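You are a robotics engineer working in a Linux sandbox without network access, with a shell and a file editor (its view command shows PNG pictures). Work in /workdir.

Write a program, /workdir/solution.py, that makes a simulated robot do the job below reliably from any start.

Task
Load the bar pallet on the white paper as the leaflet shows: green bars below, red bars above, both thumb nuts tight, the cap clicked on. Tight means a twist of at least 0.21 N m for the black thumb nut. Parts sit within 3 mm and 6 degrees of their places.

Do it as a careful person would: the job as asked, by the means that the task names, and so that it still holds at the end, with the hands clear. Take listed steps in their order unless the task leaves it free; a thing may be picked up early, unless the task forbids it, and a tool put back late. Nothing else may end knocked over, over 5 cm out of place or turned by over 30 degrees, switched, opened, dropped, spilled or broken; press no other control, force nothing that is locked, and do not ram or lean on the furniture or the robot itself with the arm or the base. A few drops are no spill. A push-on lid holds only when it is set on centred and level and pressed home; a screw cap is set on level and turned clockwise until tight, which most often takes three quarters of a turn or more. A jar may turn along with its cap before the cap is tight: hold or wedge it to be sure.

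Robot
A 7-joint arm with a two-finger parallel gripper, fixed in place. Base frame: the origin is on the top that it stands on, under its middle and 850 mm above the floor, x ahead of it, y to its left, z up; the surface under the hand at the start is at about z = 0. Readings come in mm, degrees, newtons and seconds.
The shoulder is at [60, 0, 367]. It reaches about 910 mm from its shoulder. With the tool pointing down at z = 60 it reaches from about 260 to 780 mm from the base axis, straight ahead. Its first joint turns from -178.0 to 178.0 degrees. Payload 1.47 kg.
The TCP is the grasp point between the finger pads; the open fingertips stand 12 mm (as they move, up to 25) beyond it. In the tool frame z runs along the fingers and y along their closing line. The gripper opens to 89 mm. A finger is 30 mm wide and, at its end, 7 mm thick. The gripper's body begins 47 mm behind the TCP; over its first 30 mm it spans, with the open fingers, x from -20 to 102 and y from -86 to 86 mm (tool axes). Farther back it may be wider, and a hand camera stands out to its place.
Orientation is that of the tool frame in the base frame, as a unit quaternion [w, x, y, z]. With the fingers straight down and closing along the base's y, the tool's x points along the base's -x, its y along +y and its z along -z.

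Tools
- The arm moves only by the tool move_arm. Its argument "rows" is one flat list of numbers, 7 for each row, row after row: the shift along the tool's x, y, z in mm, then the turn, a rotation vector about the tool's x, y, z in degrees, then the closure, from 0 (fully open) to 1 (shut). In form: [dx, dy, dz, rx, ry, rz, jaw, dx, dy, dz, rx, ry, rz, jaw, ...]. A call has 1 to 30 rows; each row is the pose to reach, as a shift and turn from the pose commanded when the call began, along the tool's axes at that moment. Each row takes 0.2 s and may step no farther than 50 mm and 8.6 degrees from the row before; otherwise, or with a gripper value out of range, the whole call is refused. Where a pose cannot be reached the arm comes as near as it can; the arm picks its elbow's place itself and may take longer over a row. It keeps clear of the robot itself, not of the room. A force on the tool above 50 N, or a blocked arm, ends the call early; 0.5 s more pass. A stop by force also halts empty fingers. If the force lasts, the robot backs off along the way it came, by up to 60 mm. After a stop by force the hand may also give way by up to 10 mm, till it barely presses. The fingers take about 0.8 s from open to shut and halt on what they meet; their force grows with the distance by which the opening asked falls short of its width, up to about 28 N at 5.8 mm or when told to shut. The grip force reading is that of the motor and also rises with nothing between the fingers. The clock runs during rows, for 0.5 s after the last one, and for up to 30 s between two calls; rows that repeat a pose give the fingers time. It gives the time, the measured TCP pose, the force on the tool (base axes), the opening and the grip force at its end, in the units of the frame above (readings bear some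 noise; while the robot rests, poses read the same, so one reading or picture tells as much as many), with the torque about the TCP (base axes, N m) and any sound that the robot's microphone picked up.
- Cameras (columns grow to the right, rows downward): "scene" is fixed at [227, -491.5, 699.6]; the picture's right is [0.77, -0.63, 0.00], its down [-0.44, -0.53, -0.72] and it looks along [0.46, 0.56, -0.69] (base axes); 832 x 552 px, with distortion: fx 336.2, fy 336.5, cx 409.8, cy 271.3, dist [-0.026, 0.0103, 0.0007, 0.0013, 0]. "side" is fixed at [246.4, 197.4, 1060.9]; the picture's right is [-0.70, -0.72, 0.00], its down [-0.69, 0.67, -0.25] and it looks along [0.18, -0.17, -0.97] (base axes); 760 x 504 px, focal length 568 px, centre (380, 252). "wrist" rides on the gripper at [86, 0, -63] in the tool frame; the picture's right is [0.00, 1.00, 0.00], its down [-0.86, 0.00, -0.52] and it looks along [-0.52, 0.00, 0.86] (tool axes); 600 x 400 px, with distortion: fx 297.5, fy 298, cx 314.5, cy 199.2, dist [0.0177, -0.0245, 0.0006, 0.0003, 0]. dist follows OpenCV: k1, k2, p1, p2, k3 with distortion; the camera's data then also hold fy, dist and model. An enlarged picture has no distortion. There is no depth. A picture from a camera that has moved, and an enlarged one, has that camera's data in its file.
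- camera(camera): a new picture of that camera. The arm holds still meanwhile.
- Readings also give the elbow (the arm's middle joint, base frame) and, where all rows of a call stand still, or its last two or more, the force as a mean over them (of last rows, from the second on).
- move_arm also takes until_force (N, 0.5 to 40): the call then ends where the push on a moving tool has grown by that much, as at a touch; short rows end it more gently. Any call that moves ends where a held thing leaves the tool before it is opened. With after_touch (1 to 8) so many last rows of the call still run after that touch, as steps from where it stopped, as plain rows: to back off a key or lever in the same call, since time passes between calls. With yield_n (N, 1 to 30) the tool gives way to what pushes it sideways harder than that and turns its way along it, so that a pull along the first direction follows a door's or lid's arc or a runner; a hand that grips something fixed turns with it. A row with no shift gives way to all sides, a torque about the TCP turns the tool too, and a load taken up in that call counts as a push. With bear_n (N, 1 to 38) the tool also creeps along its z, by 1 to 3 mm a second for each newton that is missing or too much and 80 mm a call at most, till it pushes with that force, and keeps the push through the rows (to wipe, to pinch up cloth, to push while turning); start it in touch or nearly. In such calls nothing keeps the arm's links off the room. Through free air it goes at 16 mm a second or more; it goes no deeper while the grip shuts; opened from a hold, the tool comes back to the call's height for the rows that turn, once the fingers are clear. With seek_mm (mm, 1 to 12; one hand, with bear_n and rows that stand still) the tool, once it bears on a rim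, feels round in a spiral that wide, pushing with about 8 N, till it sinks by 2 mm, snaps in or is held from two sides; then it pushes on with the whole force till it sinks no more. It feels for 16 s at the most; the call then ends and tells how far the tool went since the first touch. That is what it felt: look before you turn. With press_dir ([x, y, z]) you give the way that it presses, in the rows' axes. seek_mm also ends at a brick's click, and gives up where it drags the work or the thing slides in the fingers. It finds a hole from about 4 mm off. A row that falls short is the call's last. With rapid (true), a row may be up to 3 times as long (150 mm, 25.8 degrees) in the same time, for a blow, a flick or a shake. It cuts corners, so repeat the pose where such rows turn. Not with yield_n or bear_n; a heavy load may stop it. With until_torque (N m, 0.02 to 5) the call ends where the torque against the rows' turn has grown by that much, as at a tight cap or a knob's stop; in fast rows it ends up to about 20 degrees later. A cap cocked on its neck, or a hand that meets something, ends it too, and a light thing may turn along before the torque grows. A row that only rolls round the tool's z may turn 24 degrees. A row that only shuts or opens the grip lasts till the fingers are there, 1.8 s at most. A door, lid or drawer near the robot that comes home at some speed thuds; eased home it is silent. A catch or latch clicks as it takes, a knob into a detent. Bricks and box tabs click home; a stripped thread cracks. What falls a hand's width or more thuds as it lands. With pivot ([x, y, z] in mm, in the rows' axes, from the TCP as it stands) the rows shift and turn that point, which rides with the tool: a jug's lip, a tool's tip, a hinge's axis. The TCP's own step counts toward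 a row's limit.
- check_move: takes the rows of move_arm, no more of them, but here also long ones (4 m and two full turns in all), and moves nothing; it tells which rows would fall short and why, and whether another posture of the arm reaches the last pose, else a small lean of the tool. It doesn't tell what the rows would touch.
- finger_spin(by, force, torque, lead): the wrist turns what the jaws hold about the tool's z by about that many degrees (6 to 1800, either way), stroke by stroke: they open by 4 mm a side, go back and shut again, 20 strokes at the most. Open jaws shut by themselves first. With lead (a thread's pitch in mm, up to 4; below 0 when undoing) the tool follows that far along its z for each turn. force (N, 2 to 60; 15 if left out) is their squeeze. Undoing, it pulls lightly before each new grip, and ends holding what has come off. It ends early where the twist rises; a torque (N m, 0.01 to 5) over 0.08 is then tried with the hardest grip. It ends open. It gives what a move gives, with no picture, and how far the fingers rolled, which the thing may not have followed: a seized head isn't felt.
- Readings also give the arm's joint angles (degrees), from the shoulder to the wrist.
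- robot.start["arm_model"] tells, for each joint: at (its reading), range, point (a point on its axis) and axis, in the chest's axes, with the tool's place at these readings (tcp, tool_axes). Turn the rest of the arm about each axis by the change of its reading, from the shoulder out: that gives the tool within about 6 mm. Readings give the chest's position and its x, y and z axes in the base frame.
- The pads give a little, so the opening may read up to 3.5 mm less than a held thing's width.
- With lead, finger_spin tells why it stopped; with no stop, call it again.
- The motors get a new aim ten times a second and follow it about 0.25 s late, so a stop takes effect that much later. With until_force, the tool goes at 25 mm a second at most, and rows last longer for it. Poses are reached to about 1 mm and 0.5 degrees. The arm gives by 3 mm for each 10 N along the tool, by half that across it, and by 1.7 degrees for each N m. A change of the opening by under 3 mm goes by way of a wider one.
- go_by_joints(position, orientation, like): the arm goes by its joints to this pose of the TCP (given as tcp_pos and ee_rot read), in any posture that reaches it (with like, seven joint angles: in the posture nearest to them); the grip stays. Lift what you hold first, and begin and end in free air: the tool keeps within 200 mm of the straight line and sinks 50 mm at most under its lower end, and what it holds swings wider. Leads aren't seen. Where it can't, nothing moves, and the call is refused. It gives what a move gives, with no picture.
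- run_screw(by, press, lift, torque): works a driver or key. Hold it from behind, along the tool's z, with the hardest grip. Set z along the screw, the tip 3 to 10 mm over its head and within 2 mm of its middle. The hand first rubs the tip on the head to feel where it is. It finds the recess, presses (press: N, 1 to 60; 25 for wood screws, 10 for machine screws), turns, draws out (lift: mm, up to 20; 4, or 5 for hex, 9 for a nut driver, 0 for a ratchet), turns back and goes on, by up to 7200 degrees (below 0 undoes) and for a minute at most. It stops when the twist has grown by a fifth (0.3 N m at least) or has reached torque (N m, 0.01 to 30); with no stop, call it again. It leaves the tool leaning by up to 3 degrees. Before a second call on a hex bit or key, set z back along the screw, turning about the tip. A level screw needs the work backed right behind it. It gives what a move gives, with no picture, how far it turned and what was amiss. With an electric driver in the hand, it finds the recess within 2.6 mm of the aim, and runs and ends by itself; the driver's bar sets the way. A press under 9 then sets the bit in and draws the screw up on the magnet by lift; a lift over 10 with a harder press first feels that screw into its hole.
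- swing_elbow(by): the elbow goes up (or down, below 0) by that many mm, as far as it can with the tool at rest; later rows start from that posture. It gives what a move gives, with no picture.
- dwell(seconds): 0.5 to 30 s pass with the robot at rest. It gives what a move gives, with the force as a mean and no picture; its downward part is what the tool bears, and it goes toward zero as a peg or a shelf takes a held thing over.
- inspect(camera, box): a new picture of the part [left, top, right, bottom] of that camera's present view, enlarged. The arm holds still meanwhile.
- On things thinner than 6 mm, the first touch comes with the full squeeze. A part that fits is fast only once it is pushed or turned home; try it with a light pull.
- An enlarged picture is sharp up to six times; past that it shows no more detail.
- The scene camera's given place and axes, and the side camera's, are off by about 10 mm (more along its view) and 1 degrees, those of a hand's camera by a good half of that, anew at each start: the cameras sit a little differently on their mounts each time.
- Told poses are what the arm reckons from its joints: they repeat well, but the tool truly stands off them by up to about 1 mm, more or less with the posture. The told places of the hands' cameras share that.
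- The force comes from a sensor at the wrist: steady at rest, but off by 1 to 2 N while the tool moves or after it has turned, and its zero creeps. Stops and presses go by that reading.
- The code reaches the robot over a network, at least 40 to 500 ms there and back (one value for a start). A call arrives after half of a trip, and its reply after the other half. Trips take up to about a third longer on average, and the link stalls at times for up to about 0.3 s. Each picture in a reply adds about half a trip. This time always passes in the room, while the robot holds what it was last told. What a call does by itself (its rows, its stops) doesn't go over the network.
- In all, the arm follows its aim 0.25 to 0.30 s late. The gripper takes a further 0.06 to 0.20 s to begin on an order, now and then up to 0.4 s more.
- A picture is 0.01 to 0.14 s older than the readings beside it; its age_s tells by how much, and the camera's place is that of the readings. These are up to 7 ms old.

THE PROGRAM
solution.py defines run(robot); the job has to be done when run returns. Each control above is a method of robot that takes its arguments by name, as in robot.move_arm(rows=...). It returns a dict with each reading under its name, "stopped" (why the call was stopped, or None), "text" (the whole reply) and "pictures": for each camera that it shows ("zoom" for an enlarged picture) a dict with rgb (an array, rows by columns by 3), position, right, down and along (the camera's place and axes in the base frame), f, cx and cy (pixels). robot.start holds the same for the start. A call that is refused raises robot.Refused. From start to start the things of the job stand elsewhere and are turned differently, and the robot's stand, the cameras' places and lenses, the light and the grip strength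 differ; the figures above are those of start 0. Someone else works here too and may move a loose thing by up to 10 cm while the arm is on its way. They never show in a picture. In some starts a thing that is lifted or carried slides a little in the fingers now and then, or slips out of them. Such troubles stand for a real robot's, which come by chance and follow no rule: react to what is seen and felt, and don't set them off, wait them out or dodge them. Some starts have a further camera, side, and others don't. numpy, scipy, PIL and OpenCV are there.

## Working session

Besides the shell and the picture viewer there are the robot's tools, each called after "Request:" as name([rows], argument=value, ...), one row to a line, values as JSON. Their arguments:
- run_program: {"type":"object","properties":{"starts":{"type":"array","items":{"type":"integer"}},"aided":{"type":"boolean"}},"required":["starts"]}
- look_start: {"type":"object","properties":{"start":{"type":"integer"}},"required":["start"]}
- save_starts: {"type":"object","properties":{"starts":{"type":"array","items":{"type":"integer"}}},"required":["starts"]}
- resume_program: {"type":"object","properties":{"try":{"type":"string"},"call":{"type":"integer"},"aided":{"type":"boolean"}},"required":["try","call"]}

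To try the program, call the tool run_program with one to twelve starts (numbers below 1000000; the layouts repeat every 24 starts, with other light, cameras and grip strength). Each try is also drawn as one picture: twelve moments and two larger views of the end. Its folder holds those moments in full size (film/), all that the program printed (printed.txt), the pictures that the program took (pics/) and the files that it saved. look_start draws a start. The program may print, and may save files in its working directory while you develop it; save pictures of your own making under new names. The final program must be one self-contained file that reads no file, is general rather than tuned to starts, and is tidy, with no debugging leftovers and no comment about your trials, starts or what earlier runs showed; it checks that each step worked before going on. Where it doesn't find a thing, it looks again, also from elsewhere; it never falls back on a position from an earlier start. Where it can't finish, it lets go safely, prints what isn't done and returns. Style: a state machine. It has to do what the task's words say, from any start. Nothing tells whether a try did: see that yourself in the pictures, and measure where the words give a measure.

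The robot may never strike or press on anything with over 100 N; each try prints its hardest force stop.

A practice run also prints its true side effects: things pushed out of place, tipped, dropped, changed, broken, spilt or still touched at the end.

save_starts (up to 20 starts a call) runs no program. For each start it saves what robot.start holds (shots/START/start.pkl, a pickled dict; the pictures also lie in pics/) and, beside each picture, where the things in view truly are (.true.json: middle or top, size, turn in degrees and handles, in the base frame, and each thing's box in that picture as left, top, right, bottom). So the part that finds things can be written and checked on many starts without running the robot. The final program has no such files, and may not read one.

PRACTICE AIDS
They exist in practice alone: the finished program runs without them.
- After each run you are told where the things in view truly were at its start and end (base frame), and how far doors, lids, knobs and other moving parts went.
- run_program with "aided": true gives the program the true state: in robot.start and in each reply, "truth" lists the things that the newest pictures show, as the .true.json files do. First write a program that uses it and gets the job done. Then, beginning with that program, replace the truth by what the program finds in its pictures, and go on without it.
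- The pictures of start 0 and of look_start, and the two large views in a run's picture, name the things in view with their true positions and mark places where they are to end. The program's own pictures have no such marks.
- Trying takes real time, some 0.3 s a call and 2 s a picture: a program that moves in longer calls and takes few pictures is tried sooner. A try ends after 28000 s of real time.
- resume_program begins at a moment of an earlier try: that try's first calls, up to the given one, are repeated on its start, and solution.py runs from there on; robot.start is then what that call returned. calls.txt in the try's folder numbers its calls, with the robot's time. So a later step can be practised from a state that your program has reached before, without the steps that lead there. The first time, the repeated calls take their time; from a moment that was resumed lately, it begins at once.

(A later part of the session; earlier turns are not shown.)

```bash
cd /workdir && cat src/40_detect.py src/50_arm.py
```

```text
# ---------------------------------------------------------------- finding parts

CELL = 2.0
REST_HEIGHT = {"green": 14.5, "red": 14.5, "divider": 20.0, "strap": 20.0, "nut": 10.0, "cap": 11.0, "pallet": 0.0}


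class Overhead:
    """A picture redrawn from above on one level, as far as the arm reaches."""

    def __init__(self, view, level):
        self.view, self.level = view, level
        border = np.mgrid[0:view.width:9j, 0:view.height:9j].reshape(2, -1).T
        spots = np.clip(view.on_level(border, level)[:, :2], (-200, -900), (960, 900))
        self.low = spots.min(0)
        x, y = (np.arange(a, b + CELL, CELL) for a, b in zip(self.low, spots.max(0)))
        grid = np.stack([*np.meshgrid(x, y), np.full((len(y), len(x)), level)], -1)
        self.pixels = view.project(grid)
        self.known = (view.inside(self.pixels) & (view.lookup(view.blocked, self.pixels) == 0)
                      & ((grid - view.eye) @ view.pose[:3, 2] > 30))
        blur = 0.4 * CELL * view.scale(view.on_level([view.centre], level)[0])
        rgb = cv2.GaussianBlur(view.rgb, (0, 0), blur) if blur > 0.6 else view.rgb
        self.rgb = cv2.remap(rgb, self.pixels.astype(np.float32), None, cv2.INTER_LINEAR)

    def place(self, column, row):
        return np.array([*(self.low + CELL * np.array([column, row])), self.level])

    def stencil(self, kind, pose, spot, border):
        """Weights that average inside a part's outline, and in a border round it."""
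        corners = carry(pose, SHAPE[kind].corners)
        slant = (spot - self.view.eye)[:2] / (self.view.eye[2] - self.level)
        shadow = (corners[:, :2] + (corners[:, 2:] - corners[:, 2].mean()) * slant) / CELL
        half = int(np.abs(shadow).max() + border / CELL + 3)
        inner = np.zeros((2 * half + 1,) * 2, np.uint8)
        cv2.fillConvexPoly(inner, cv2.convexHull((16 * (shadow + half)).astype(np.int32)), 1, shift=4)
        away = cv2.distanceTransform(1 - inner, cv2.DIST_L2, 3) * CELL
        ring = (away > 2) & (away <= 2 + border)
        return (inner / inner.sum()).astype(np.float32), (ring / ring.sum()).astype(np.float32)

    def matches(self, kind, look, least, yaws, border=6, lie=np.eye(4)):
        """Poses where `look` (0 to 1) fills a part's outline and stops there, best first."""
        look = np.where(self.known, look, 0).astype(np.float32)
        unknown = (~self.known).astype(np.float32)
        area = 4 * HALF[kind][0] * HALF[kind][1] / CELL ** 2
        pad, found = int(HALF[kind][0] / CELL) + 8, []
        _, _, stats, middles = cv2.connectedComponentsWithStats((look > 0.5).astype(np.uint8))
        for (left, top, width, height, size), middle in zip(stats[1:], middles[1:]):
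            if size < 0.3 * area:
                continue
            window = np.s_[max(top - pad, 0):top + height + pad, max(left - pad, 0):left + width + pad]
            scores = []
            for yaw in yaws:
                inner, ring = self.stencil(kind, flat(0, 0, 0, yaw) @ lie, self.place(*middle), border)
                scores.append(cv2.filter2D(look[window] + 0.4 * unknown[window], -1, inner - ring))
            best, which = np.max(scores, 0), np.argmax(scores, 0)
            peak = (best >= cv2.dilate(best, np.ones((9, 9)))) & (best > least)
            for row, column in np.argwhere(peak):
                x, y, _ = self.place(column + window[1].start, row + window[0].start)
                found.append((best[row, column], flat(x, y, REST_HEIGHT[kind], yaws[which[row, column]]) @ lie))
        poses = []
        for _, pose in sorted(found, key=lambda match: -match[0]):
            if not any(overlap(kind, pose, other) for other in poses):
                poses.append(pose)
        return poses


@functools.lru_cache(maxsize=3)
def overhead(view, level):
    return Overhead(view, level)


def overlap(kind, a, b):
    """Whether two poses of a kind of part claim the same room."""
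    return bool((np.abs(carry(inverse(a), b[:3, 3])[:2]) < 1.6 * np.array(HALF[kind][:2])).all())


def ramp(value, low, high):
    return np.clip((value - low) / (high - low), 0, 1)


def darkness(chart, width):
    """How much darker each place is than what lies round it, for things up to a width."""
    light = np.log(chart.rgb.max(2) + 8)
    cells = int(width / CELL) | 1
    brush = cv2.getStructuringElement(cv2.MORPH_ELLIPSE if cells < 40 else cv2.MORPH_RECT, (cells, cells))
    return cv2.morphologyEx(np.where(chart.known, light, 0), cv2.MORPH_CLOSE, brush) - light


def guess_plates(view, kind):
    """Poses where five dark spots stand like the pallet's pins."""
    chart = overhead(view, REST_HEIGHT[kind] + 4)
    holes = cv2.morphologyEx(np.where(chart.known, darkness(chart, 18), 0), cv2.MORPH_OPEN, np.ones((2, 2)))
    holes = cv2.GaussianBlur(holes, (0, 0), 1.3)
    around = cv2.medianBlur(np.clip(chart.rgb[::2, ::2], 0, 255).astype(np.uint8), 7).astype(np.float32)
    yellow = cue(around, "yellow")
    suits = yellow > 0.3 if kind == "divider" else (yellow < 0.25) & (np.ptp(around, axis=2) < 0.35 * around.max(2))
    spots = np.argwhere((holes >= cv2.dilate(holes, np.ones((7, 7)))) & (holes > 0.1))
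    spots = spots[suits[spots[:, 0] // 2, spots[:, 1] // 2]]
    spots = spots[np.argsort(-holes[tuple(spots.T)])[:400]] @ (1j, 1)
    pattern = np.array([x + 1j * y for x, y, _ in PINS]) / CELL
    way = (spots[None] - spots[:, None]) / (pattern[4] - pattern[0])
    first, last = np.nonzero(np.abs(np.abs(way) - 1) < 0.05)
    places = spots[first, None] + way[first, last, None] * (pattern - pattern[0])
    misses = np.abs(places[:, 1:4, None] - spots).min(2, initial=99).max(1) * CELL
    poses = []
    for k in np.argsort(misses)[:8]:
        middle = places[k, 0] - way[first[k], last[k]] * pattern[0]
        pose = flat(*chart.place(middle.real, middle.imag)[:2], REST_HEIGHT[kind],
                    np.angle(way[first[k], last[k]], deg=True))
        if misses[k] < 4.5 and not any(overlap(kind, pose, other) for other in poses):
            poses.append(pose)
    return poses


def guess(view, kind):
    """Likely poses of a kind of part in a picture."""
    if kind in PLATES:
        return guess_plates(view, kind)
    chart = overhead(view, REST_HEIGHT[kind] if kind in BARS else 9.0)
    if kind in BARS:
        return chart.matches(kind, ramp(cue(chart.rgb, kind), 0.08, 0.2), 0.5, np.arange(0, 180, 6))
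    if kind == "cap":
        return chart.matches(kind, ramp(cue(chart.rgb, "blue"), 0.12, 0.28), 0.45, [0])
    if kind == "nut":
        grey = ramp(np.ptp(chart.rgb, axis=2), 45, 25)
        look = (grey * ramp(darkness(chart, 56), 0.2, 0.55)).astype(np.float32)
        filled = cv2.morphologyEx(look, cv2.MORPH_CLOSE, cv2.getStructuringElement(cv2.MORPH_ELLIPSE, (13, 13)))
        poses = chart.matches(kind, look, 0.45, [0], 5)[:5]
        return poses + [pose for pose in chart.matches(kind, (2 * filled + look) / 3, 0.3, [0], 5)
                        if not any(overlap(kind, pose, other) for other in poses)]
    loaded = np.max([cue(chart.rgb, name) for name in ("red", "green", "yellow")], 0)
    look = np.maximum(ramp(darkness(chart, 170), 0.5, 0.9), 0.45 * ramp(loaded, 0.2, 0.3))
    return chart.matches(kind, look, 0.45, np.arange(0, 180, 5), 12)[:3]


def colours_at(view, pose, points):
    """Colours of the visible ones among points of a part."""
    world = carry(pose, points)
    return view.lookup(view.rgb, view.project(world)[view.sees(world)])


def hole_contrast(view, pose, middle, radius):
    """How far the colour inside a hole's rim differs from that round it."""
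    inside, around = (colours_at(view, pose, drum(*middle[:2], [(r * radius, middle[2]) for r in radii], 10))
                      for radii in ((0.3, 0.65), (1.45, 1.75)))
    if min(len(inside), len(around)) < 8:
        return 0.0
    around = np.median(around, 0)
    return float(np.median(np.linalg.norm(inside - around, axis=1)) / (np.linalg.norm(around) + 20))


def half_turn(pose):
    return pose @ flat(0, 0, 0, 180)


def upside_down(part):
    return part.pose @ frame((0, 0, 5 if part.kind == "nut" else 0), turn((180, 0, 0)))


def right_way_round(part, views, slack, cover=()):
    """Of a part whose outline looks the same from both ends, the way round that its holes or pins show."""
    if part.kind in PLATES:
        return part
    other = upside_down(part) if part.kind in ROUND else half_turn(part.pose)
    both = [fit(part.kind, pose, views, slack, 2.5, cover=cover) for pose in (part.pose, other)]
    if part.kind not in BARS:
        return max(both, key=lambda p: p.score)
    return max(both, key=lambda p: sum(hole_contrast(view, p.pose, (BAR_HOLE, 0, 12.5), 5.4) for view in views))


def fit_level(kind, pose, views, cover=()):
    slack = (8, 8, 2.5, 0.2, 0.2, 5) if kind == "pallet" else (6, 6, 2.5, 0.7, 0.7, 0.1 if kind in ROUND else 5)
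    return right_way_round(fit(kind, pose, views, slack, 7, cover=cover), views, slack, cover)


def fit_askew(part, views, cover=()):
    """The part, or a better fit in which it leans on something or lies on top of it."""
    kind, sight = part.kind, unit(views[0].eye - part.middle)
    level = flat(*part.middle, yaw_of(part.pose) if kind not in ROUND else 0)
    if kind in ROUND:
        tilts = [(2, tilt * heading(yaw)) for tilt in (14, 40, 90, 135) for yaw in range(0, 360, 45)]
        tilts += [(lift, (tilt, 0, 0)) for lift in (0, 25, 50, 75) for tilt in (0, 180)]
    else:
        tilts = [(lift + abs(pitch), (roll, pitch, 0)) for lift in (0, 12, 26, 44)
                 for roll, pitch in ((0, 0), (0, 13), (0, -13), (20, 0), (-20, 0))]
    slack = (6, 6, 8, 12, 12, 12) if kind in ROUND else (6, 6, 8, 8, 8, 5)
    starts = [part.pose] + [shifted(level @ frame(rotation=turn(tilt)), sight * lift / sight[2]) for lift, tilt in tilts]
    best = max((fit(kind, pose, views, slack, 5, cover=cover) for pose in starts), key=lambda p: p.score)
    best = right_way_round(fit(kind, best.pose, views, slack, 4, cover=cover), views, slack, cover)
    return best if best.score > part.score + 0.15 * abs(best.score) else part


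def find_tipped_pallet(views):
    """The pallet where it has tipped over a long edge on to the tips of its pins, or None."""
    slack, starts = (8, 8, 6, 6, 6, 6), []
    for view in views:
        chart = overhead(view, TIPPED[2, 3])
        for pose in chart.matches("pallet", ramp(darkness(chart, 190), 0.5, 0.9), 0.5, np.arange(0, 360, 8), 12, TIPPED)[:2]:
            starts += [pose, flat(*pose[:2, 3], 0, yaw_of(pose) + 180) @ TIPPED]
    rough = [fit("pallet", pose, views, slack, 16) for pose in starts]
    fine = [fit("pallet", pose, views, slack, 5) for part in sorted(rough, key=lambda p: -p.score)[:3]
            for pose in (part.pose, half_turn(part.pose))]
    return max((part for part in fine if part.share > 0.6 and part.agreed > 0.4), key=lambda p: p.score, default=None)


def detect(view, kinds, cover=()):
    return [fit_level(kind, pose, [view], cover) for kind in kinds for pose in guess(view, kind)[:8]]


def rough_mount(seen):
    """Correct the hand camera's mount till sightings of the same parts from different places coincide."""
    seen = [part for part in seen if part.views]
    if not seen:
        return
    mount, first = seen[0].views[0].mount, seen[0].views[0].mount.copy()
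    pixels = [part.views[0].project(part.middle) for part in seen]
    slack = np.array([5, 5, 5, 0.6, 0.6, 0.6])

    def places(change):
        mount[:] = first @ frame(slack[:3] * change[:3], turn(slack[3:] * change[3:]))
        return np.array([part.views[0].on_level(spot, REST_HEIGHT[part.kind])[0] for part, spot in zip(seen, pixels)])

    told = places(np.zeros(6))
    moves = np.stack([places(step) - told for step in np.eye(6)], -1)[:, :2]
    pairs = [(i, j) for (i, a), (j, b) in itertools.combinations(enumerate(seen), 2)
             if a.kind == b.kind and min(a.share, b.share) > 0.7 and a.views[0] is not b.views[0]
             and gap(told[i], told[j]) < 60 and (a.kind in ROUND or abs(a.pose[:3, 0] @ b.pose[:3, 0]) > 0.99)]
    misses = np.array([(told[i] - told[j])[:2] for i, j in pairs]).reshape(-1, 2)
    slopes = np.array([moves[i] - moves[j] for i, j in pairs]).reshape(-1, 2, 6)

    def solved(weights):
        return -np.linalg.solve(np.einsum("p,pki,pkj->ij", weights, slopes, slopes) + 4 * np.eye(6),
                                np.einsum("p,pki,pk->i", weights, slopes, misses))

    def agreement(change, width):
        return 1 / (1 + np.square((misses + slopes @ change) / width).sum(1)) ** 2

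    change = max([np.zeros(6)] + [solved(one) for one in np.eye(len(pairs))],
                 key=lambda c: agreement(c, 6).sum() - c @ c / 20)
    for width in (10, 8, 6, 5, 4):
        change = solved(agreement(change, width))
    for part, place in zip(seen, places(change)):
        part.pose = frame(place, part.pose[:3, :3])


def free_ground(view, cover):
    """A function that tells for points how far the nearest thing or unseen place on the table is.

    A thing shows by its colour or by the dark line at its foot; a shadow or a sheet of paper doesn't.
    """
    chart, near = Overhead(view, 0.0), np.ones((3, 3))
    light = cv2.GaussianBlur(np.log(chart.rgb + 16), (0, 0), 1.0)
    grey = light.mean(2)
    edges = ((cv2.morphologyEx(light - grey[..., None], cv2.MORPH_GRADIENT, near).max(2) > 0.1)
             | (cv2.morphologyEx(grey, cv2.MORPH_GRADIENT, near) > 0.6)
             | (cv2.morphologyEx(grey, cv2.MORPH_BLACKHAT, np.ones((5, 5))) > 0.05))
    hidden = view.lookup(view.heights(cover), chart.pixels) > 0
    room = CELL * cv2.distanceTransform(np.pad(chart.known & ~edges & ~hidden, 1).astype(np.uint8), cv2.DIST_L2, 3)

    def room_at(points):
        cells = np.clip(((points[..., :2] - chart.low) / CELL + 1.5).astype(int), 0, np.array(room.shape[::-1]) - 1)
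        return room[cells[..., 1], cells[..., 0]]

    return room_at


def find_paper(views, near):
    """The middle of the sheet by a point: the rectangle of its size at whose edges the table turns brighter."""
    ticks = np.arange(-180, 181) * CELL
    grid = np.stack([*np.meshgrid(near[0] + ticks, near[1] + ticks), np.zeros((len(ticks),) * 2)], -1)
    rise = np.zeros((2, *grid.shape[:2]))
    for view in views:
        grey = cv2.GaussianBlur(np.log(view.lookup(view.rgb.min(2), view.project(grid)) + 16), (0, 0), 1.5)
        known = cv2.erode((view.sees(grid) & ((grid - view.eye) @ view.pose[:3, 2] > 30)).astype(np.uint8), np.ones((9, 9)))
        slope = np.array(np.gradient(grey))
        rise += known * slope / np.maximum(np.hypot(*slope), 0.02)
    inflow = -np.gradient(rise[0], axis=0) - np.gradient(rise[1], axis=1)
    found = []
    for yaw in range(0, 180, 2):
        turned = cv2.warpAffine(inflow, cv2.getRotationMatrix2D((180, 180), yaw, 1), inflow.shape)
        scores = cv2.boxFilter(turned, -1, [int(side / CELL) for side in PAPER], normalize=False)[80:-80, 80:-80]
        _, score, _, spot = cv2.minMaxLoc(scores)
        found.append((score, carry(flat(near[0], near[1], 0, yaw), (*(np.array(spot) - 100) * CELL, 0))))
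    return max(found, key=lambda match: match[0])[1]
# ---------------------------------------------------------------- the arm

class Chain:
    """The arm's kinematics, from the model that the robot tells."""

    def __init__(self, start):
        model, chest = start["arm_model"], np.array(start["chest position"], float)
        self.zero = np.array(model["at"], float)
        self.limits = np.array(model["range"], float) + (4, -4)
        self.limits[3] = (26, 178)
        self.points = np.array(model["point"], float) + chest
        self.axes = unit(np.array(model["axis"], float))
        self.tool = frame(model["tcp"] + chest, Rotation.from_matrix(np.array(model["tool_axes"]).T).as_matrix())
        self.shoulder = self.points[0]

    def forward(self, joints):
        """Tool pose, and a point on each joint's axis with that axis."""
        rotation, shift, points, axes = np.eye(3), np.zeros(3), [], []
        for point, axis, angle in zip(self.points, self.axes, joints - self.zero):
            points.append(rotation @ point + shift)
            axes.append(rotation @ axis)
            rotation = rotation @ turn(axis * angle)
            shift = points[-1] - rotation @ point
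        return frame(shift, rotation) @ self.tool, np.array(points), np.array(axes)

    def solve(self, goal, like, weights=(0.05, 0.05, 1, 0.05, 0.3, 0.05, 0.02)):
        """Joint angles for a tool pose, in a posture near `like`; None if there are none."""
        joints = np.clip(like, *self.limits.T)
        for count in range(45):
            pose, points, axes = self.forward(joints)
            miss = np.r_[(goal[:3, 3] - pose[:3, 3]) / 300, np.radians(turn_of(goal[:3, :3] @ pose[:3, :3].T))]
            if count > 12 and np.linalg.norm(miss) < 3e-4:
                return joints
            slopes = np.vstack([np.cross(axes, pose[:3, 3] - points).T / 300, axes.T])
            pull = np.square(weights) * (3e-3 if count < 12 else 0.0)
            stiff = pull + (2e-3 if count < 12 else 2e-4)
            for _ in range(3):
                step = np.degrees(np.linalg.solve(slopes.T @ slopes + np.diag(stiff),
                                                  slopes.T @ miss + pull * np.radians(like - joints)))
                stuck = ((joints <= self.limits[:, 0]) & (step < -1e-3)) | ((joints >= self.limits[:, 1]) & (step > 1e-3))
                if not stuck.any():
                    break
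                stiff = stiff + 1e4 * stuck
            joints = np.clip(joints + step * min(1, 25 / max(np.abs(step).max(), 1e-9)), *self.limits.T)
        return None

    def radius(self, point):
        return gap(point, self.shoulder)

    def bearing(self, point):
        return np.degrees(np.arctan2(*(point - self.shoulder)[1::-1]))

    def within(self, point, near, far):
        """The nearest point in a ring round the base."""
        ring = self.shoulder + np.clip(self.radius(point), near, far) * heading(self.bearing(point))
        return np.array([ring[0], ring[1], point[2]])

    def posture(self, goal):
        """Joint angles for a tool pose with the elbow up and near the line to the hand, or None."""
        wrist = goal[:3, 3] - 270 * goal[:3, 2]
        radius = self.radius(wrist)
        lean, bend = (np.interp(radius, (200, 700), ends) for ends in ((5, 55), (155, 60)))
        for swing in (0, 25) if 190 < radius < 240 else (0,):
            like = np.array([self.bearing(wrist), lean, swing, bend, swing, 35, 0])
            like[6] = wrap(yaw_of(self.forward(like)[0]) - yaw_of(goal))
            joints = self.solve(goal, like)
            if joints is not None:
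                points = self.forward(joints)[1] - self.shoulder
                swung = abs(points[3] @ unit(np.cross(points[4], UP)))
                if swung < 150 and np.hypot(*points[4, :2]) > 138 and abs(joints[4]) < 80:
                    return joints
        return None

    def legs(self, start, end, depth=3):
        """Postures to pass through so that the tool keeps near the straight line, but off the base."""
        a, b = self.forward(start)[0], self.forward(end)[0]
        least = min(self.radius(a), self.radius(b), 330)

        def on_line(share):
            return self.within(a[:3, 3] + share * (b[:3, 3] - a[:3, 3]), least, np.inf)

        strays = False
        for share in (0.25, 0.5, 0.75):
            pose = self.forward(start + share * (end - start))[0]
            off = pose[:3, 3] - on_line(share)
            lean = np.linalg.norm(pose[:3, 2] - (a[:3, 2] + share * (b[:3, 2] - a[:3, 2])))
            strays |= np.linalg.norm(off) > 45 or off[2] < -10 or lean > 0.17
        if depth and strays:
            like = (start + end) / 2
            pose = self.forward(like)[0]
            level = turn(np.degrees(np.cross(pose[:3, 2], unit(a[:3, 2] + b[:3, 2])))) @ pose[:3, :3]
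            middle = self.solve(frame(on_line(0.5), level), like, np.ones(7))
            if middle is not None:
                return self.legs(start, middle, depth - 1) + self.legs(middle, end, depth - 1)
        return [end]


class Arm:
    """The robot's calls, in base-frame poses. `aim` is the pose that it was last told."""

    def __init__(self, robot):
        self.robot, self.reading = robot, robot.start
        self.chain = Chain(robot.start)
        self.aim = self.pose
        self.closure = 0.0
        self.mount = np.eye(4)
        self.heard = ""

    @property
    def pose(self):
        w, x, y, z = self.reading["ee_rot"]
        return frame(self.reading["tcp_pos"], Rotation.from_quat([x, y, z, w]).as_matrix())

    @property
    def joints(self):
        return np.array(self.reading["joint angles"], float)

    @property
    def opening(self):
        return self.reading["opening"]

    @property
    def force(self):
        return np.array(self.reading["force"], float)

    def call(self, name, **arguments):
        self.reading = getattr(self.robot, name)(**arguments)
        self.heard += " " + str(self.reading.get("heard", ""))
        return self.reading["stopped"]

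    def rows(self, goal, step=35.0, swing=7.0):
        change = inverse(self.aim) @ goal
        whole = np.r_[change[:3, 3], turn_of(change)]
        count = int(max(1, np.ceil(np.linalg.norm(whole[:3]) / step), np.ceil(np.linalg.norm(whole[3:]) / swing)))
        return [[*(whole * k / count), self.closure] for k in range(1, count + 1)]

    def move(self, goal, step=35.0, swing=7.0, **guard):
        """Move straight to a pose; returns whether the move ran to its end."""
        while True:
            rows = self.rows(goal, step, swing)
            begin, last = self.aim, np.array(rows[:30][-1])
            stopped = self.call("move_arm", rows=[float(v) for row in rows[:30] for v in row], **guard)
            self.aim = begin @ frame(last[:3], turn(last[3:6]))
            if stopped and "row's line" in stopped:
                way = self.aim[:3, 3] - begin[:3, 3]
                share = np.clip((self.pose[:3, 3] - begin[:3, 3]) @ way / max(way @ way, 1e-6), 0, 1)
                self.aim = begin @ frame(share * last[:3], turn(share * last[3:6]))
            elif stopped or np.linalg.norm(self.aim[:3, 3] - self.pose[:3, 3]) > 6:
                self.aim = self.pose
                return False
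            if stopped or len(rows) <= 30:
                return not stopped

    def shift(self, by, **how):
        return self.move(shifted(self.aim, by), **how)

    def unwind(self, angle):
        """Roll the hand till the last joint stands at an angle."""
        part = (angle - self.joints[6]) / 2
        for _ in range(2):
            self.move(self.aim @ flat(0, 0, 0, part), swing=20)

    def can_move(self, goal):
        reply = self.robot.check_move(rows=[float(v) for row in self.rows(goal, 45.0, 8.0)[:30] for v in row])
        return "fall short" not in reply["text"] or str(reply.get("would fall short")).startswith("no")

    def travel(self, goal, joints):
        """Go by the joints through free air; returns whether the arm got there."""
        legs = self.chain.legs(self.joints, joints)
        for leg in legs:
            pose = goal if leg is legs[-1] else self.chain.forward(leg)[0]
            x, y, z, w = Rotation.from_matrix(pose[:3, :3]).as_quat()
            try:
                stopped = self.call("go_by_joints", position=pose[:3, 3].tolist(), orientation=[w, x, y, z],
                                    like=leg.tolist())
            except self.robot.Refused:
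                if leg is legs[-1]:
                    return False
                continue
            self.aim = self.pose if stopped else pose
            if stopped:
                return False
        return True

    def feel_in(self, force, width):
        """Press down and feel round for a hole."""
        down = -self.aim[2, :3]
        self.call("move_arm", rows=[0, 0, 0, 0, 0, 0, self.closure] * 5, bear_n=force, seek_mm=width,
                  press_dir=down.tolist())
        self.aim = self.pose

    def spin(self, degrees, torque, lead):
        """Turn what stands between the fingers clockwise; returns whether the twist rose to the torque."""
        stopped = self.call("finger_spin", by=int(degrees), force=15, torque=torque, **({"lead": lead} if lead else {}))
        self.aim = self.pose
        return "torque asked for" in (stopped or "")

    def set_opening(self, opening):
        """The opening that the fingers take during the next move."""
        self.closure = float(np.clip(1 - opening / FULL_OPENING, 0, 1))

    def grip(self, opening):
        self.set_opening(opening)
        self.call("move_arm", rows=[0, 0, 0, 0, 0, 0, self.closure])

    def look(self, box=None):
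        """A picture of the hand camera, or an enlarged part of it."""
        if box is None:
            self.call("dwell", seconds=0.5)
            picture = self.robot.camera(camera="wrist")["pictures"]["wrist"]
        else:
            picture = self.robot.inspect(camera="wrist", box=[int(v) for v in box])["pictures"]["zoom"]
        return View(picture, self.mount, self.pose, self.opening)

    def zoom(self, view, point, size):
        """Enlarge so many millimetres round a point of the view just taken."""
        half = np.clip(size * view.scale(point) / 2, 34, view.height / 2) * np.array([view.width / view.height, 1])
        middle = np.clip(view.project(point), half, (view.width, view.height) - half)
        return self.look(np.r_[middle - half, middle + half].round())

    def fixed_views(self):
        names = [name for name in self.robot.start["pictures"] if name != "wrist"]
        return [View(self.robot.camera(camera=name)["pictures"][name]) for name in names]
```

```bash
cd /workdir && cat src/60_plan.py
```

```text
# ---------------------------------------------------------------- the work area and grasps

CRUISE = 165.0
# Per kind: width, opening to pick, opening to let go, and the height in the part at which the fingers aim.
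GRIP = {"green": (25, 38, 32, 0.5), "red": (25, 38, 32, 0.5), "divider": (50, 64, 58, -3.5),
        "strap": (50, 64, 58, -3.5), "nut": (32, 45, 41, 2.5), "cap": (20, 33, 28, 3.0)}
REGRIP_COST = 7.0  # of putting a part down to grip it anew
WOUND = -80.0  # the last joint's angle from which a nut's strokes have room
BULK = np.array([(104, 0, -66), (-68, 0, -110), (0, 62, -70), (0, -62, -70), (44, 0, -260), (-44, 0, -260)])


class Bench:
    """What is known of the work area."""

    def __init__(self, chain):
        self.chain = chain
        self.loose, self.pallet = [], None
        self.seated = []  # (kind, pin)
        self.area = chain.shoulder[None, :2].astype(np.float32)
        self.stations = []
        self.grounds = []  # how much free table there is round a point, by earlier pictures

    def widen(self, part):
        """Count the room above a part to the area in which the hand may work."""
        self.area = cv2.convexHull(np.vstack([self.area, part.corners[:, :2]]).astype(np.float32))[:, 0]

    def beyond(self, point):
        """How far a point lies outside the area."""
        return -cv2.pointPolygonTest(self.area, (float(point[0]), float(point[1])), True)

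    def open_air(self, point):
        """The nearest place in which the hand, with all that it holds, can be turned freely."""
        a, b = self.stations[0], self.stations[-1]
        way = (b - a) * (1, 1, 0)
        spine = a + way * np.clip((point - a) @ way / max(way @ way, 1.0), 0, 1)
        aside = (point - spine) * (1, 1, 0)
        point = point - aside + unit(aside) * min(np.linalg.norm(aside), 100)
        return self.chain.within(point, 290, 640)

    def seat(self, kind, pin):
        return self.pallet.pose @ seat_on_pallet(kind, pin)

    def stack(self):
        return [Part(kind, self.seat(kind, pin)) for kind, pin in self.seated]

    def cover(self):
        return [part.corners for part in self.stack()]

    def in_stack(self, part):
        """Whether a sighting is only that of something already seated."""
        if part.kind == "pallet":
            return False
        return any(kind == part.kind and gap(self.seat(kind, pin), part.pose) < (20 if kind in ROUND else 45)
                   and (kind in ROUND or abs(self.seat(kind, pin)[:3, 0] @ part.pose[:3, 0]) > 0.98)
                   for kind, pin in self.seated)

    def way_out(self, part):
        """The shift, away from the base, that brings a part out from under the robot's plate."""
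        away = heading(self.chain.bearing(part.middle))
        for distance in range(0, 160, 10):
            points = (part.points + distance * away)[:, :2]
            if not ((points > PLATE[0, :2] - 10) & (points < PLATE[1, :2] + 10)).all(1).any():
                break
        return distance * away

    def next_step(self):
        """The kind of part that the leaflet asks for next and the pins still free for it."""
        for kind, _, pins in LEAFLET:
            free = [pin for pin in pins if (kind, pin) not in self.seated]
            if free:
                return kind, free
        return None, []

    def obstacles(self, but=None):
        parts = [part for part in [self.pallet] + self.loose + self.stack() if part and part is not but]
        return np.vstack(STAND + [part.points for part in parts])

    def risk(self, tools, opening, points):
        """A cost for passing through tool poses; infinite where the hand doesn't fit or reach."""
        out = max(self.beyond(point) for tool in tools for point in carry(tool, BULK))
        room = min(hand_clearance(pose, opening, points) for pose in along(tools)) if out < 100 else 0
        cost = max(out - 45, 0) / 12 + max(5 - room, 0) / 2
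        for tool in tools:
            joints = self.chain.posture(tool) if room > 1.2 else None
            if joints is None:
                return np.inf
            strain = (joints[3] - 172, abs(joints[4]) - 12, 6 - joints[5], abs(joints[6]) - 158)
            cost += np.maximum(strain, 0) @ (1 / 8, 1 / 25, 1 / 10, 1 / 10)
        return cost

    def beside(self, tool):
        """A pose next to one over the pallet, from which the camera sees the pins past a held plate."""
        sides = [shifted(tool, side * self.pallet.pose[:3, 1] + 10 * UP) for side in (70, -70)]
        return min(sides, key=lambda side: (self.chain.posture(side) is None, gap(side, self.open_air(side[:3, 3]))))

    def placing(self, kind, held, pins, points, enough=0.3):
        """The cheapest (cost, pin, tool pose) that sets a held part on the pallet."""
        if kind in PLATES:
            points = points[points[:, 2] > self.seat(kind, pins[0])[2, 3] - 2]
        options = []
        for pin in pins:
            for spin in range(0, 360, 30) if kind in ROUND else (0,):
                tool = self.seat(kind, pin) @ flat(0, 0, 0, spin) @ inverse(held)
                wrung = abs(wrap(self.chain.bearing(tool[:3, 3]) - yaw_of(tool)) - (WOUND if kind == "nut" else 0))
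                options.append((max(wrung - 150, 0) / 10 + wrung / (120 if kind in ROUND else 900), pin, tool))
        best = (np.inf, None, None)
        for cost, pin, tool in sorted(options, key=lambda option: option[0]):
            if cost + enough >= best[0]:
                break
            cost += self.risk([tool, hover_over(tool, kind, held)], GRIP[kind][2], points)
            if cost < best[0]:
                best = (cost, pin, tool)
        return best

    def plan(self, part, hand, barred, beat=np.inf):
        """The cheapest (cost, grasp) for a part. One that can't go straight on to a pin costs more."""
        kind, pins = part.kind, self.next_step()[1]
        points, everything = self.obstacles(part), self.obstacles()
        best = (beat, None)
        for cost, grasp in grasps(part):
            if cost + 0.2 >= best[0]:
                break
            tool = part.pose @ grasp
            hover = backed_off(tool)
            cost += 0 if alike(hover, hand, 25, 12) else 0.4
            cost += 0 if square(kind, grasp) else REGRIP_COST
            if (cost >= best[0] or any(alike(tool, other, 12, 7) for other in barred)
                    or hand_lowest(tool, GRIP[kind][0])[1] < part.corners[:, 2].min() + 9):
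                continue
            cost += self.risk([tool, hover], GRIP[kind][1], points)
            if cost < best[0] and square(kind, grasp):
                cost += min(self.placing(kind, inverse(grasp), pins, everything)[0], REGRIP_COST)
            if cost < best[0]:
                best = (cost, grasp)
        return best

    def resting_places(self, kind, held, grounds):
        """Tool poses that put a held part down on free ground in easy reach, best first."""
        points, rest = self.obstacles(), put_down(kind, held)
        length, width, _ = HALF[kind]
        spine = np.outer(np.linspace(-1, 1, 9), (length - width, 0, 0))
        options = []
        for radius, bearing in itertools.product(range(270, 660, 20), range(-120, 121, 3)):
            spot = self.chain.shoulder + radius * heading(bearing)
            out = max(self.beyond(spot), 0)
            for spin in range(0, 360, 45) if out < 70 else ():
                pose = flat(spot[0], spot[1], 0, bearing + spin)
                room = np.max([room_at(carry(pose, spine)) for room_at in grounds], 0).min() - width
                if room > 6 + out / 2:
                    options.append((max(35 - room, 0) / 6 + abs(radius - 430) / 80 + out / 25, pose))
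        places = []
        for cost, pose in sorted(options, key=lambda option: option[0])[:600]:
            nearest = (np.abs(carry(inverse(pose), points))[:, :2] - (length, width)).max(1).min()
            if nearest > 16 and len(places) < 40:
                cost += self.risk([pose @ rest, backed_off(pose @ rest)], GRIP[kind][1], points)
                places += [(cost, pose @ rest)] * bool(cost < np.inf)
        return [tool for _, tool in sorted(places, key=lambda place: place[0])]


def put_down(kind, held):
    """The tool pose that rests a held part on the origin, as nearly upright as the hand can lean."""
    axis, opening = held[:3, 2], GRIP[kind][1]
    for lean in np.arange(min(180 - tilt_of(held), 50), -4, -4):
        tool = hand_down((0, 0, 0), 0) @ frame(rotation=turn(lean * unit(np.cross(axis, -UP))))
        part = Part(kind, tool @ held)
        tips, body = hand_lowest(tool, opening)
        lowest = min(part.corners[:, 2].min(), tips)
        if body > lowest + 9:
            break
    return inverse(flat(*part.middle[:2], lowest, 0 if kind in ROUND else yaw_of(part.pose))) @ tool


def along(tools, spacing=14):
    """Poses on the straight ways between tool poses."""
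    poses = [tools[0]]
    for a, b in zip(tools, tools[1:]):
        count = int(np.linalg.norm(b[:3, 3] - a[:3, 3]) / spacing) + 1
        poses += [shifted(a, (b[:3, 3] - a[:3, 3]) * k / count) for k in range(1, count + 1)]
    return poses


def backed_off(tool):
    """A tool pose drawn back along the fingers up to the cruising height."""
    return tool @ frame((0, 0, min((CRUISE - tool[2, 3]) / tool[2, 2], -60)))


def hover_over(tool, kind, held):
    """A tool pose raised till the held part is clear above the pins."""
    lowest = Part(kind, tool @ held).corners[:, 2].min()
    return shifted(tool, UP * (PINS[0][2] + (30 if kind in ROUND else 16) - lowest))


def square(kind, grasp):
    """Whether a part held like this can be put on a pin without a new grip.

    A bar that is held far from its hole jams on the pin.
    """
    lean, pads = 180 - tilt_of(grasp), carry(grasp, (0, 0, 19))
    if kind in BARS and abs(pads[0] - BAR_HOLE) > 28:
        return False
    return abs(grasp[2, 1]) < 0.07 and lean < (3.5 if kind in ROUND else 32)


@functools.lru_cache(maxsize=None)
def ways_to_grip(kind):
    """Tool poses in the part's frame, and what each costs wherever the part lies."""
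    width, opening, _, tip = GRIP[kind]
    if kind in BARS:
        options = itertools.product((0, 180), (0, 8, -8, 16, -16, 24, -24, 34, -34), (0, 10, -10, 18, -18),
                                    (14, 24, 4, 34, -6, -22, -36))
    elif kind in PLATES:
        options = itertools.product((0, 180), (0, 7, -7, 14, -14, 21, -21, 28, -28), (0,), range(-40, 41, 10))
    else:
        options = itertools.product(range(0, 360, 15), range(-180, 180, 10), (0,), (0,))
    poses, costs = [], []
    for spin, pitch, roll, offset in options:
        rotation = hand_down((0, 0, 0), spin)[:3, :3] @ turn((0, pitch, 0)) @ turn((roll, 0, 0))
        sag = 15 * abs(rotation[2, 0]) + (opening / 2 + 7) * abs(rotation[2, 1])
        height = tip if kind in ROUND else max(tip, sag - (8 if kind in BARS else 5))
        poses.append(frame((offset, 0, height), rotation) @ frame((0, 0, -tip_reach(width))))
        costs.append(abs(pitch) / (6 if kind in ROUND else 16) + abs(roll) / 3
                     + abs(offset - (BAR_HOLE if kind in BARS else 0)) / 14)
    return np.array(poses), np.array(costs)


def grasps(part):
    """(cost, tool pose in the part's frame), cheapest first, with the fingertips above what the part lies on."""
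    width, opening, _, tip = GRIP[part.kind]
    poses, costs = ways_to_grip(part.kind)
    level = np.degrees(np.arctan2(part.pose[2, 1], part.pose[2, 0])) if part.kind in ROUND else 0
    tools = part.pose @ flat(0, 0, 0, level) @ poses
    slope, roll, down = np.abs(tools[:, 2, 0]), np.abs(tools[:, 2, 1]), np.clip(-tools[:, 2, 2], 1e-3, 1)
    room = tools[:, 2] @ (0, 0, tip_reach(width), 1) - (opening / 2 + 7) * roll - part.corners[:, 2].min()
    lean = np.degrees(np.arccos(down))
    if part.kind in ROUND:
        # A leaning finger takes the part with its lower corner.
        aside = np.clip(15 - (room - 1.5 - 4 * down) / np.maximum(slope, 1e-3), 0, 10)
        depth = np.minimum(4, (room - 1.5 - (15 - aside) * slope) / down)
        tools[:, :3, 3] += (aside * np.sign(tools[:, 2, 0]))[:, None] * tools[:, :3, 0] + depth[:, None] * tools[:, :3, 2]
        costs, fits = costs + (lean / 42) ** 2 + aside / 12 + (4 - depth) / 4, (lean < 56) & (depth > 0.3)
    else:
        short = np.maximum(15 * slope - room + (-1.5 if part.kind in PLATES else 1), 0)
        tools[:, 2, 3] += short
        costs, fits = costs + lean / 16 + short, (lean < 48) & (short < 5)
    costs = costs + 8 * roll
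    return [(costs[k], inverse(part.pose) @ tools[k]) for k in np.argsort(costs) if fits[k]]
```

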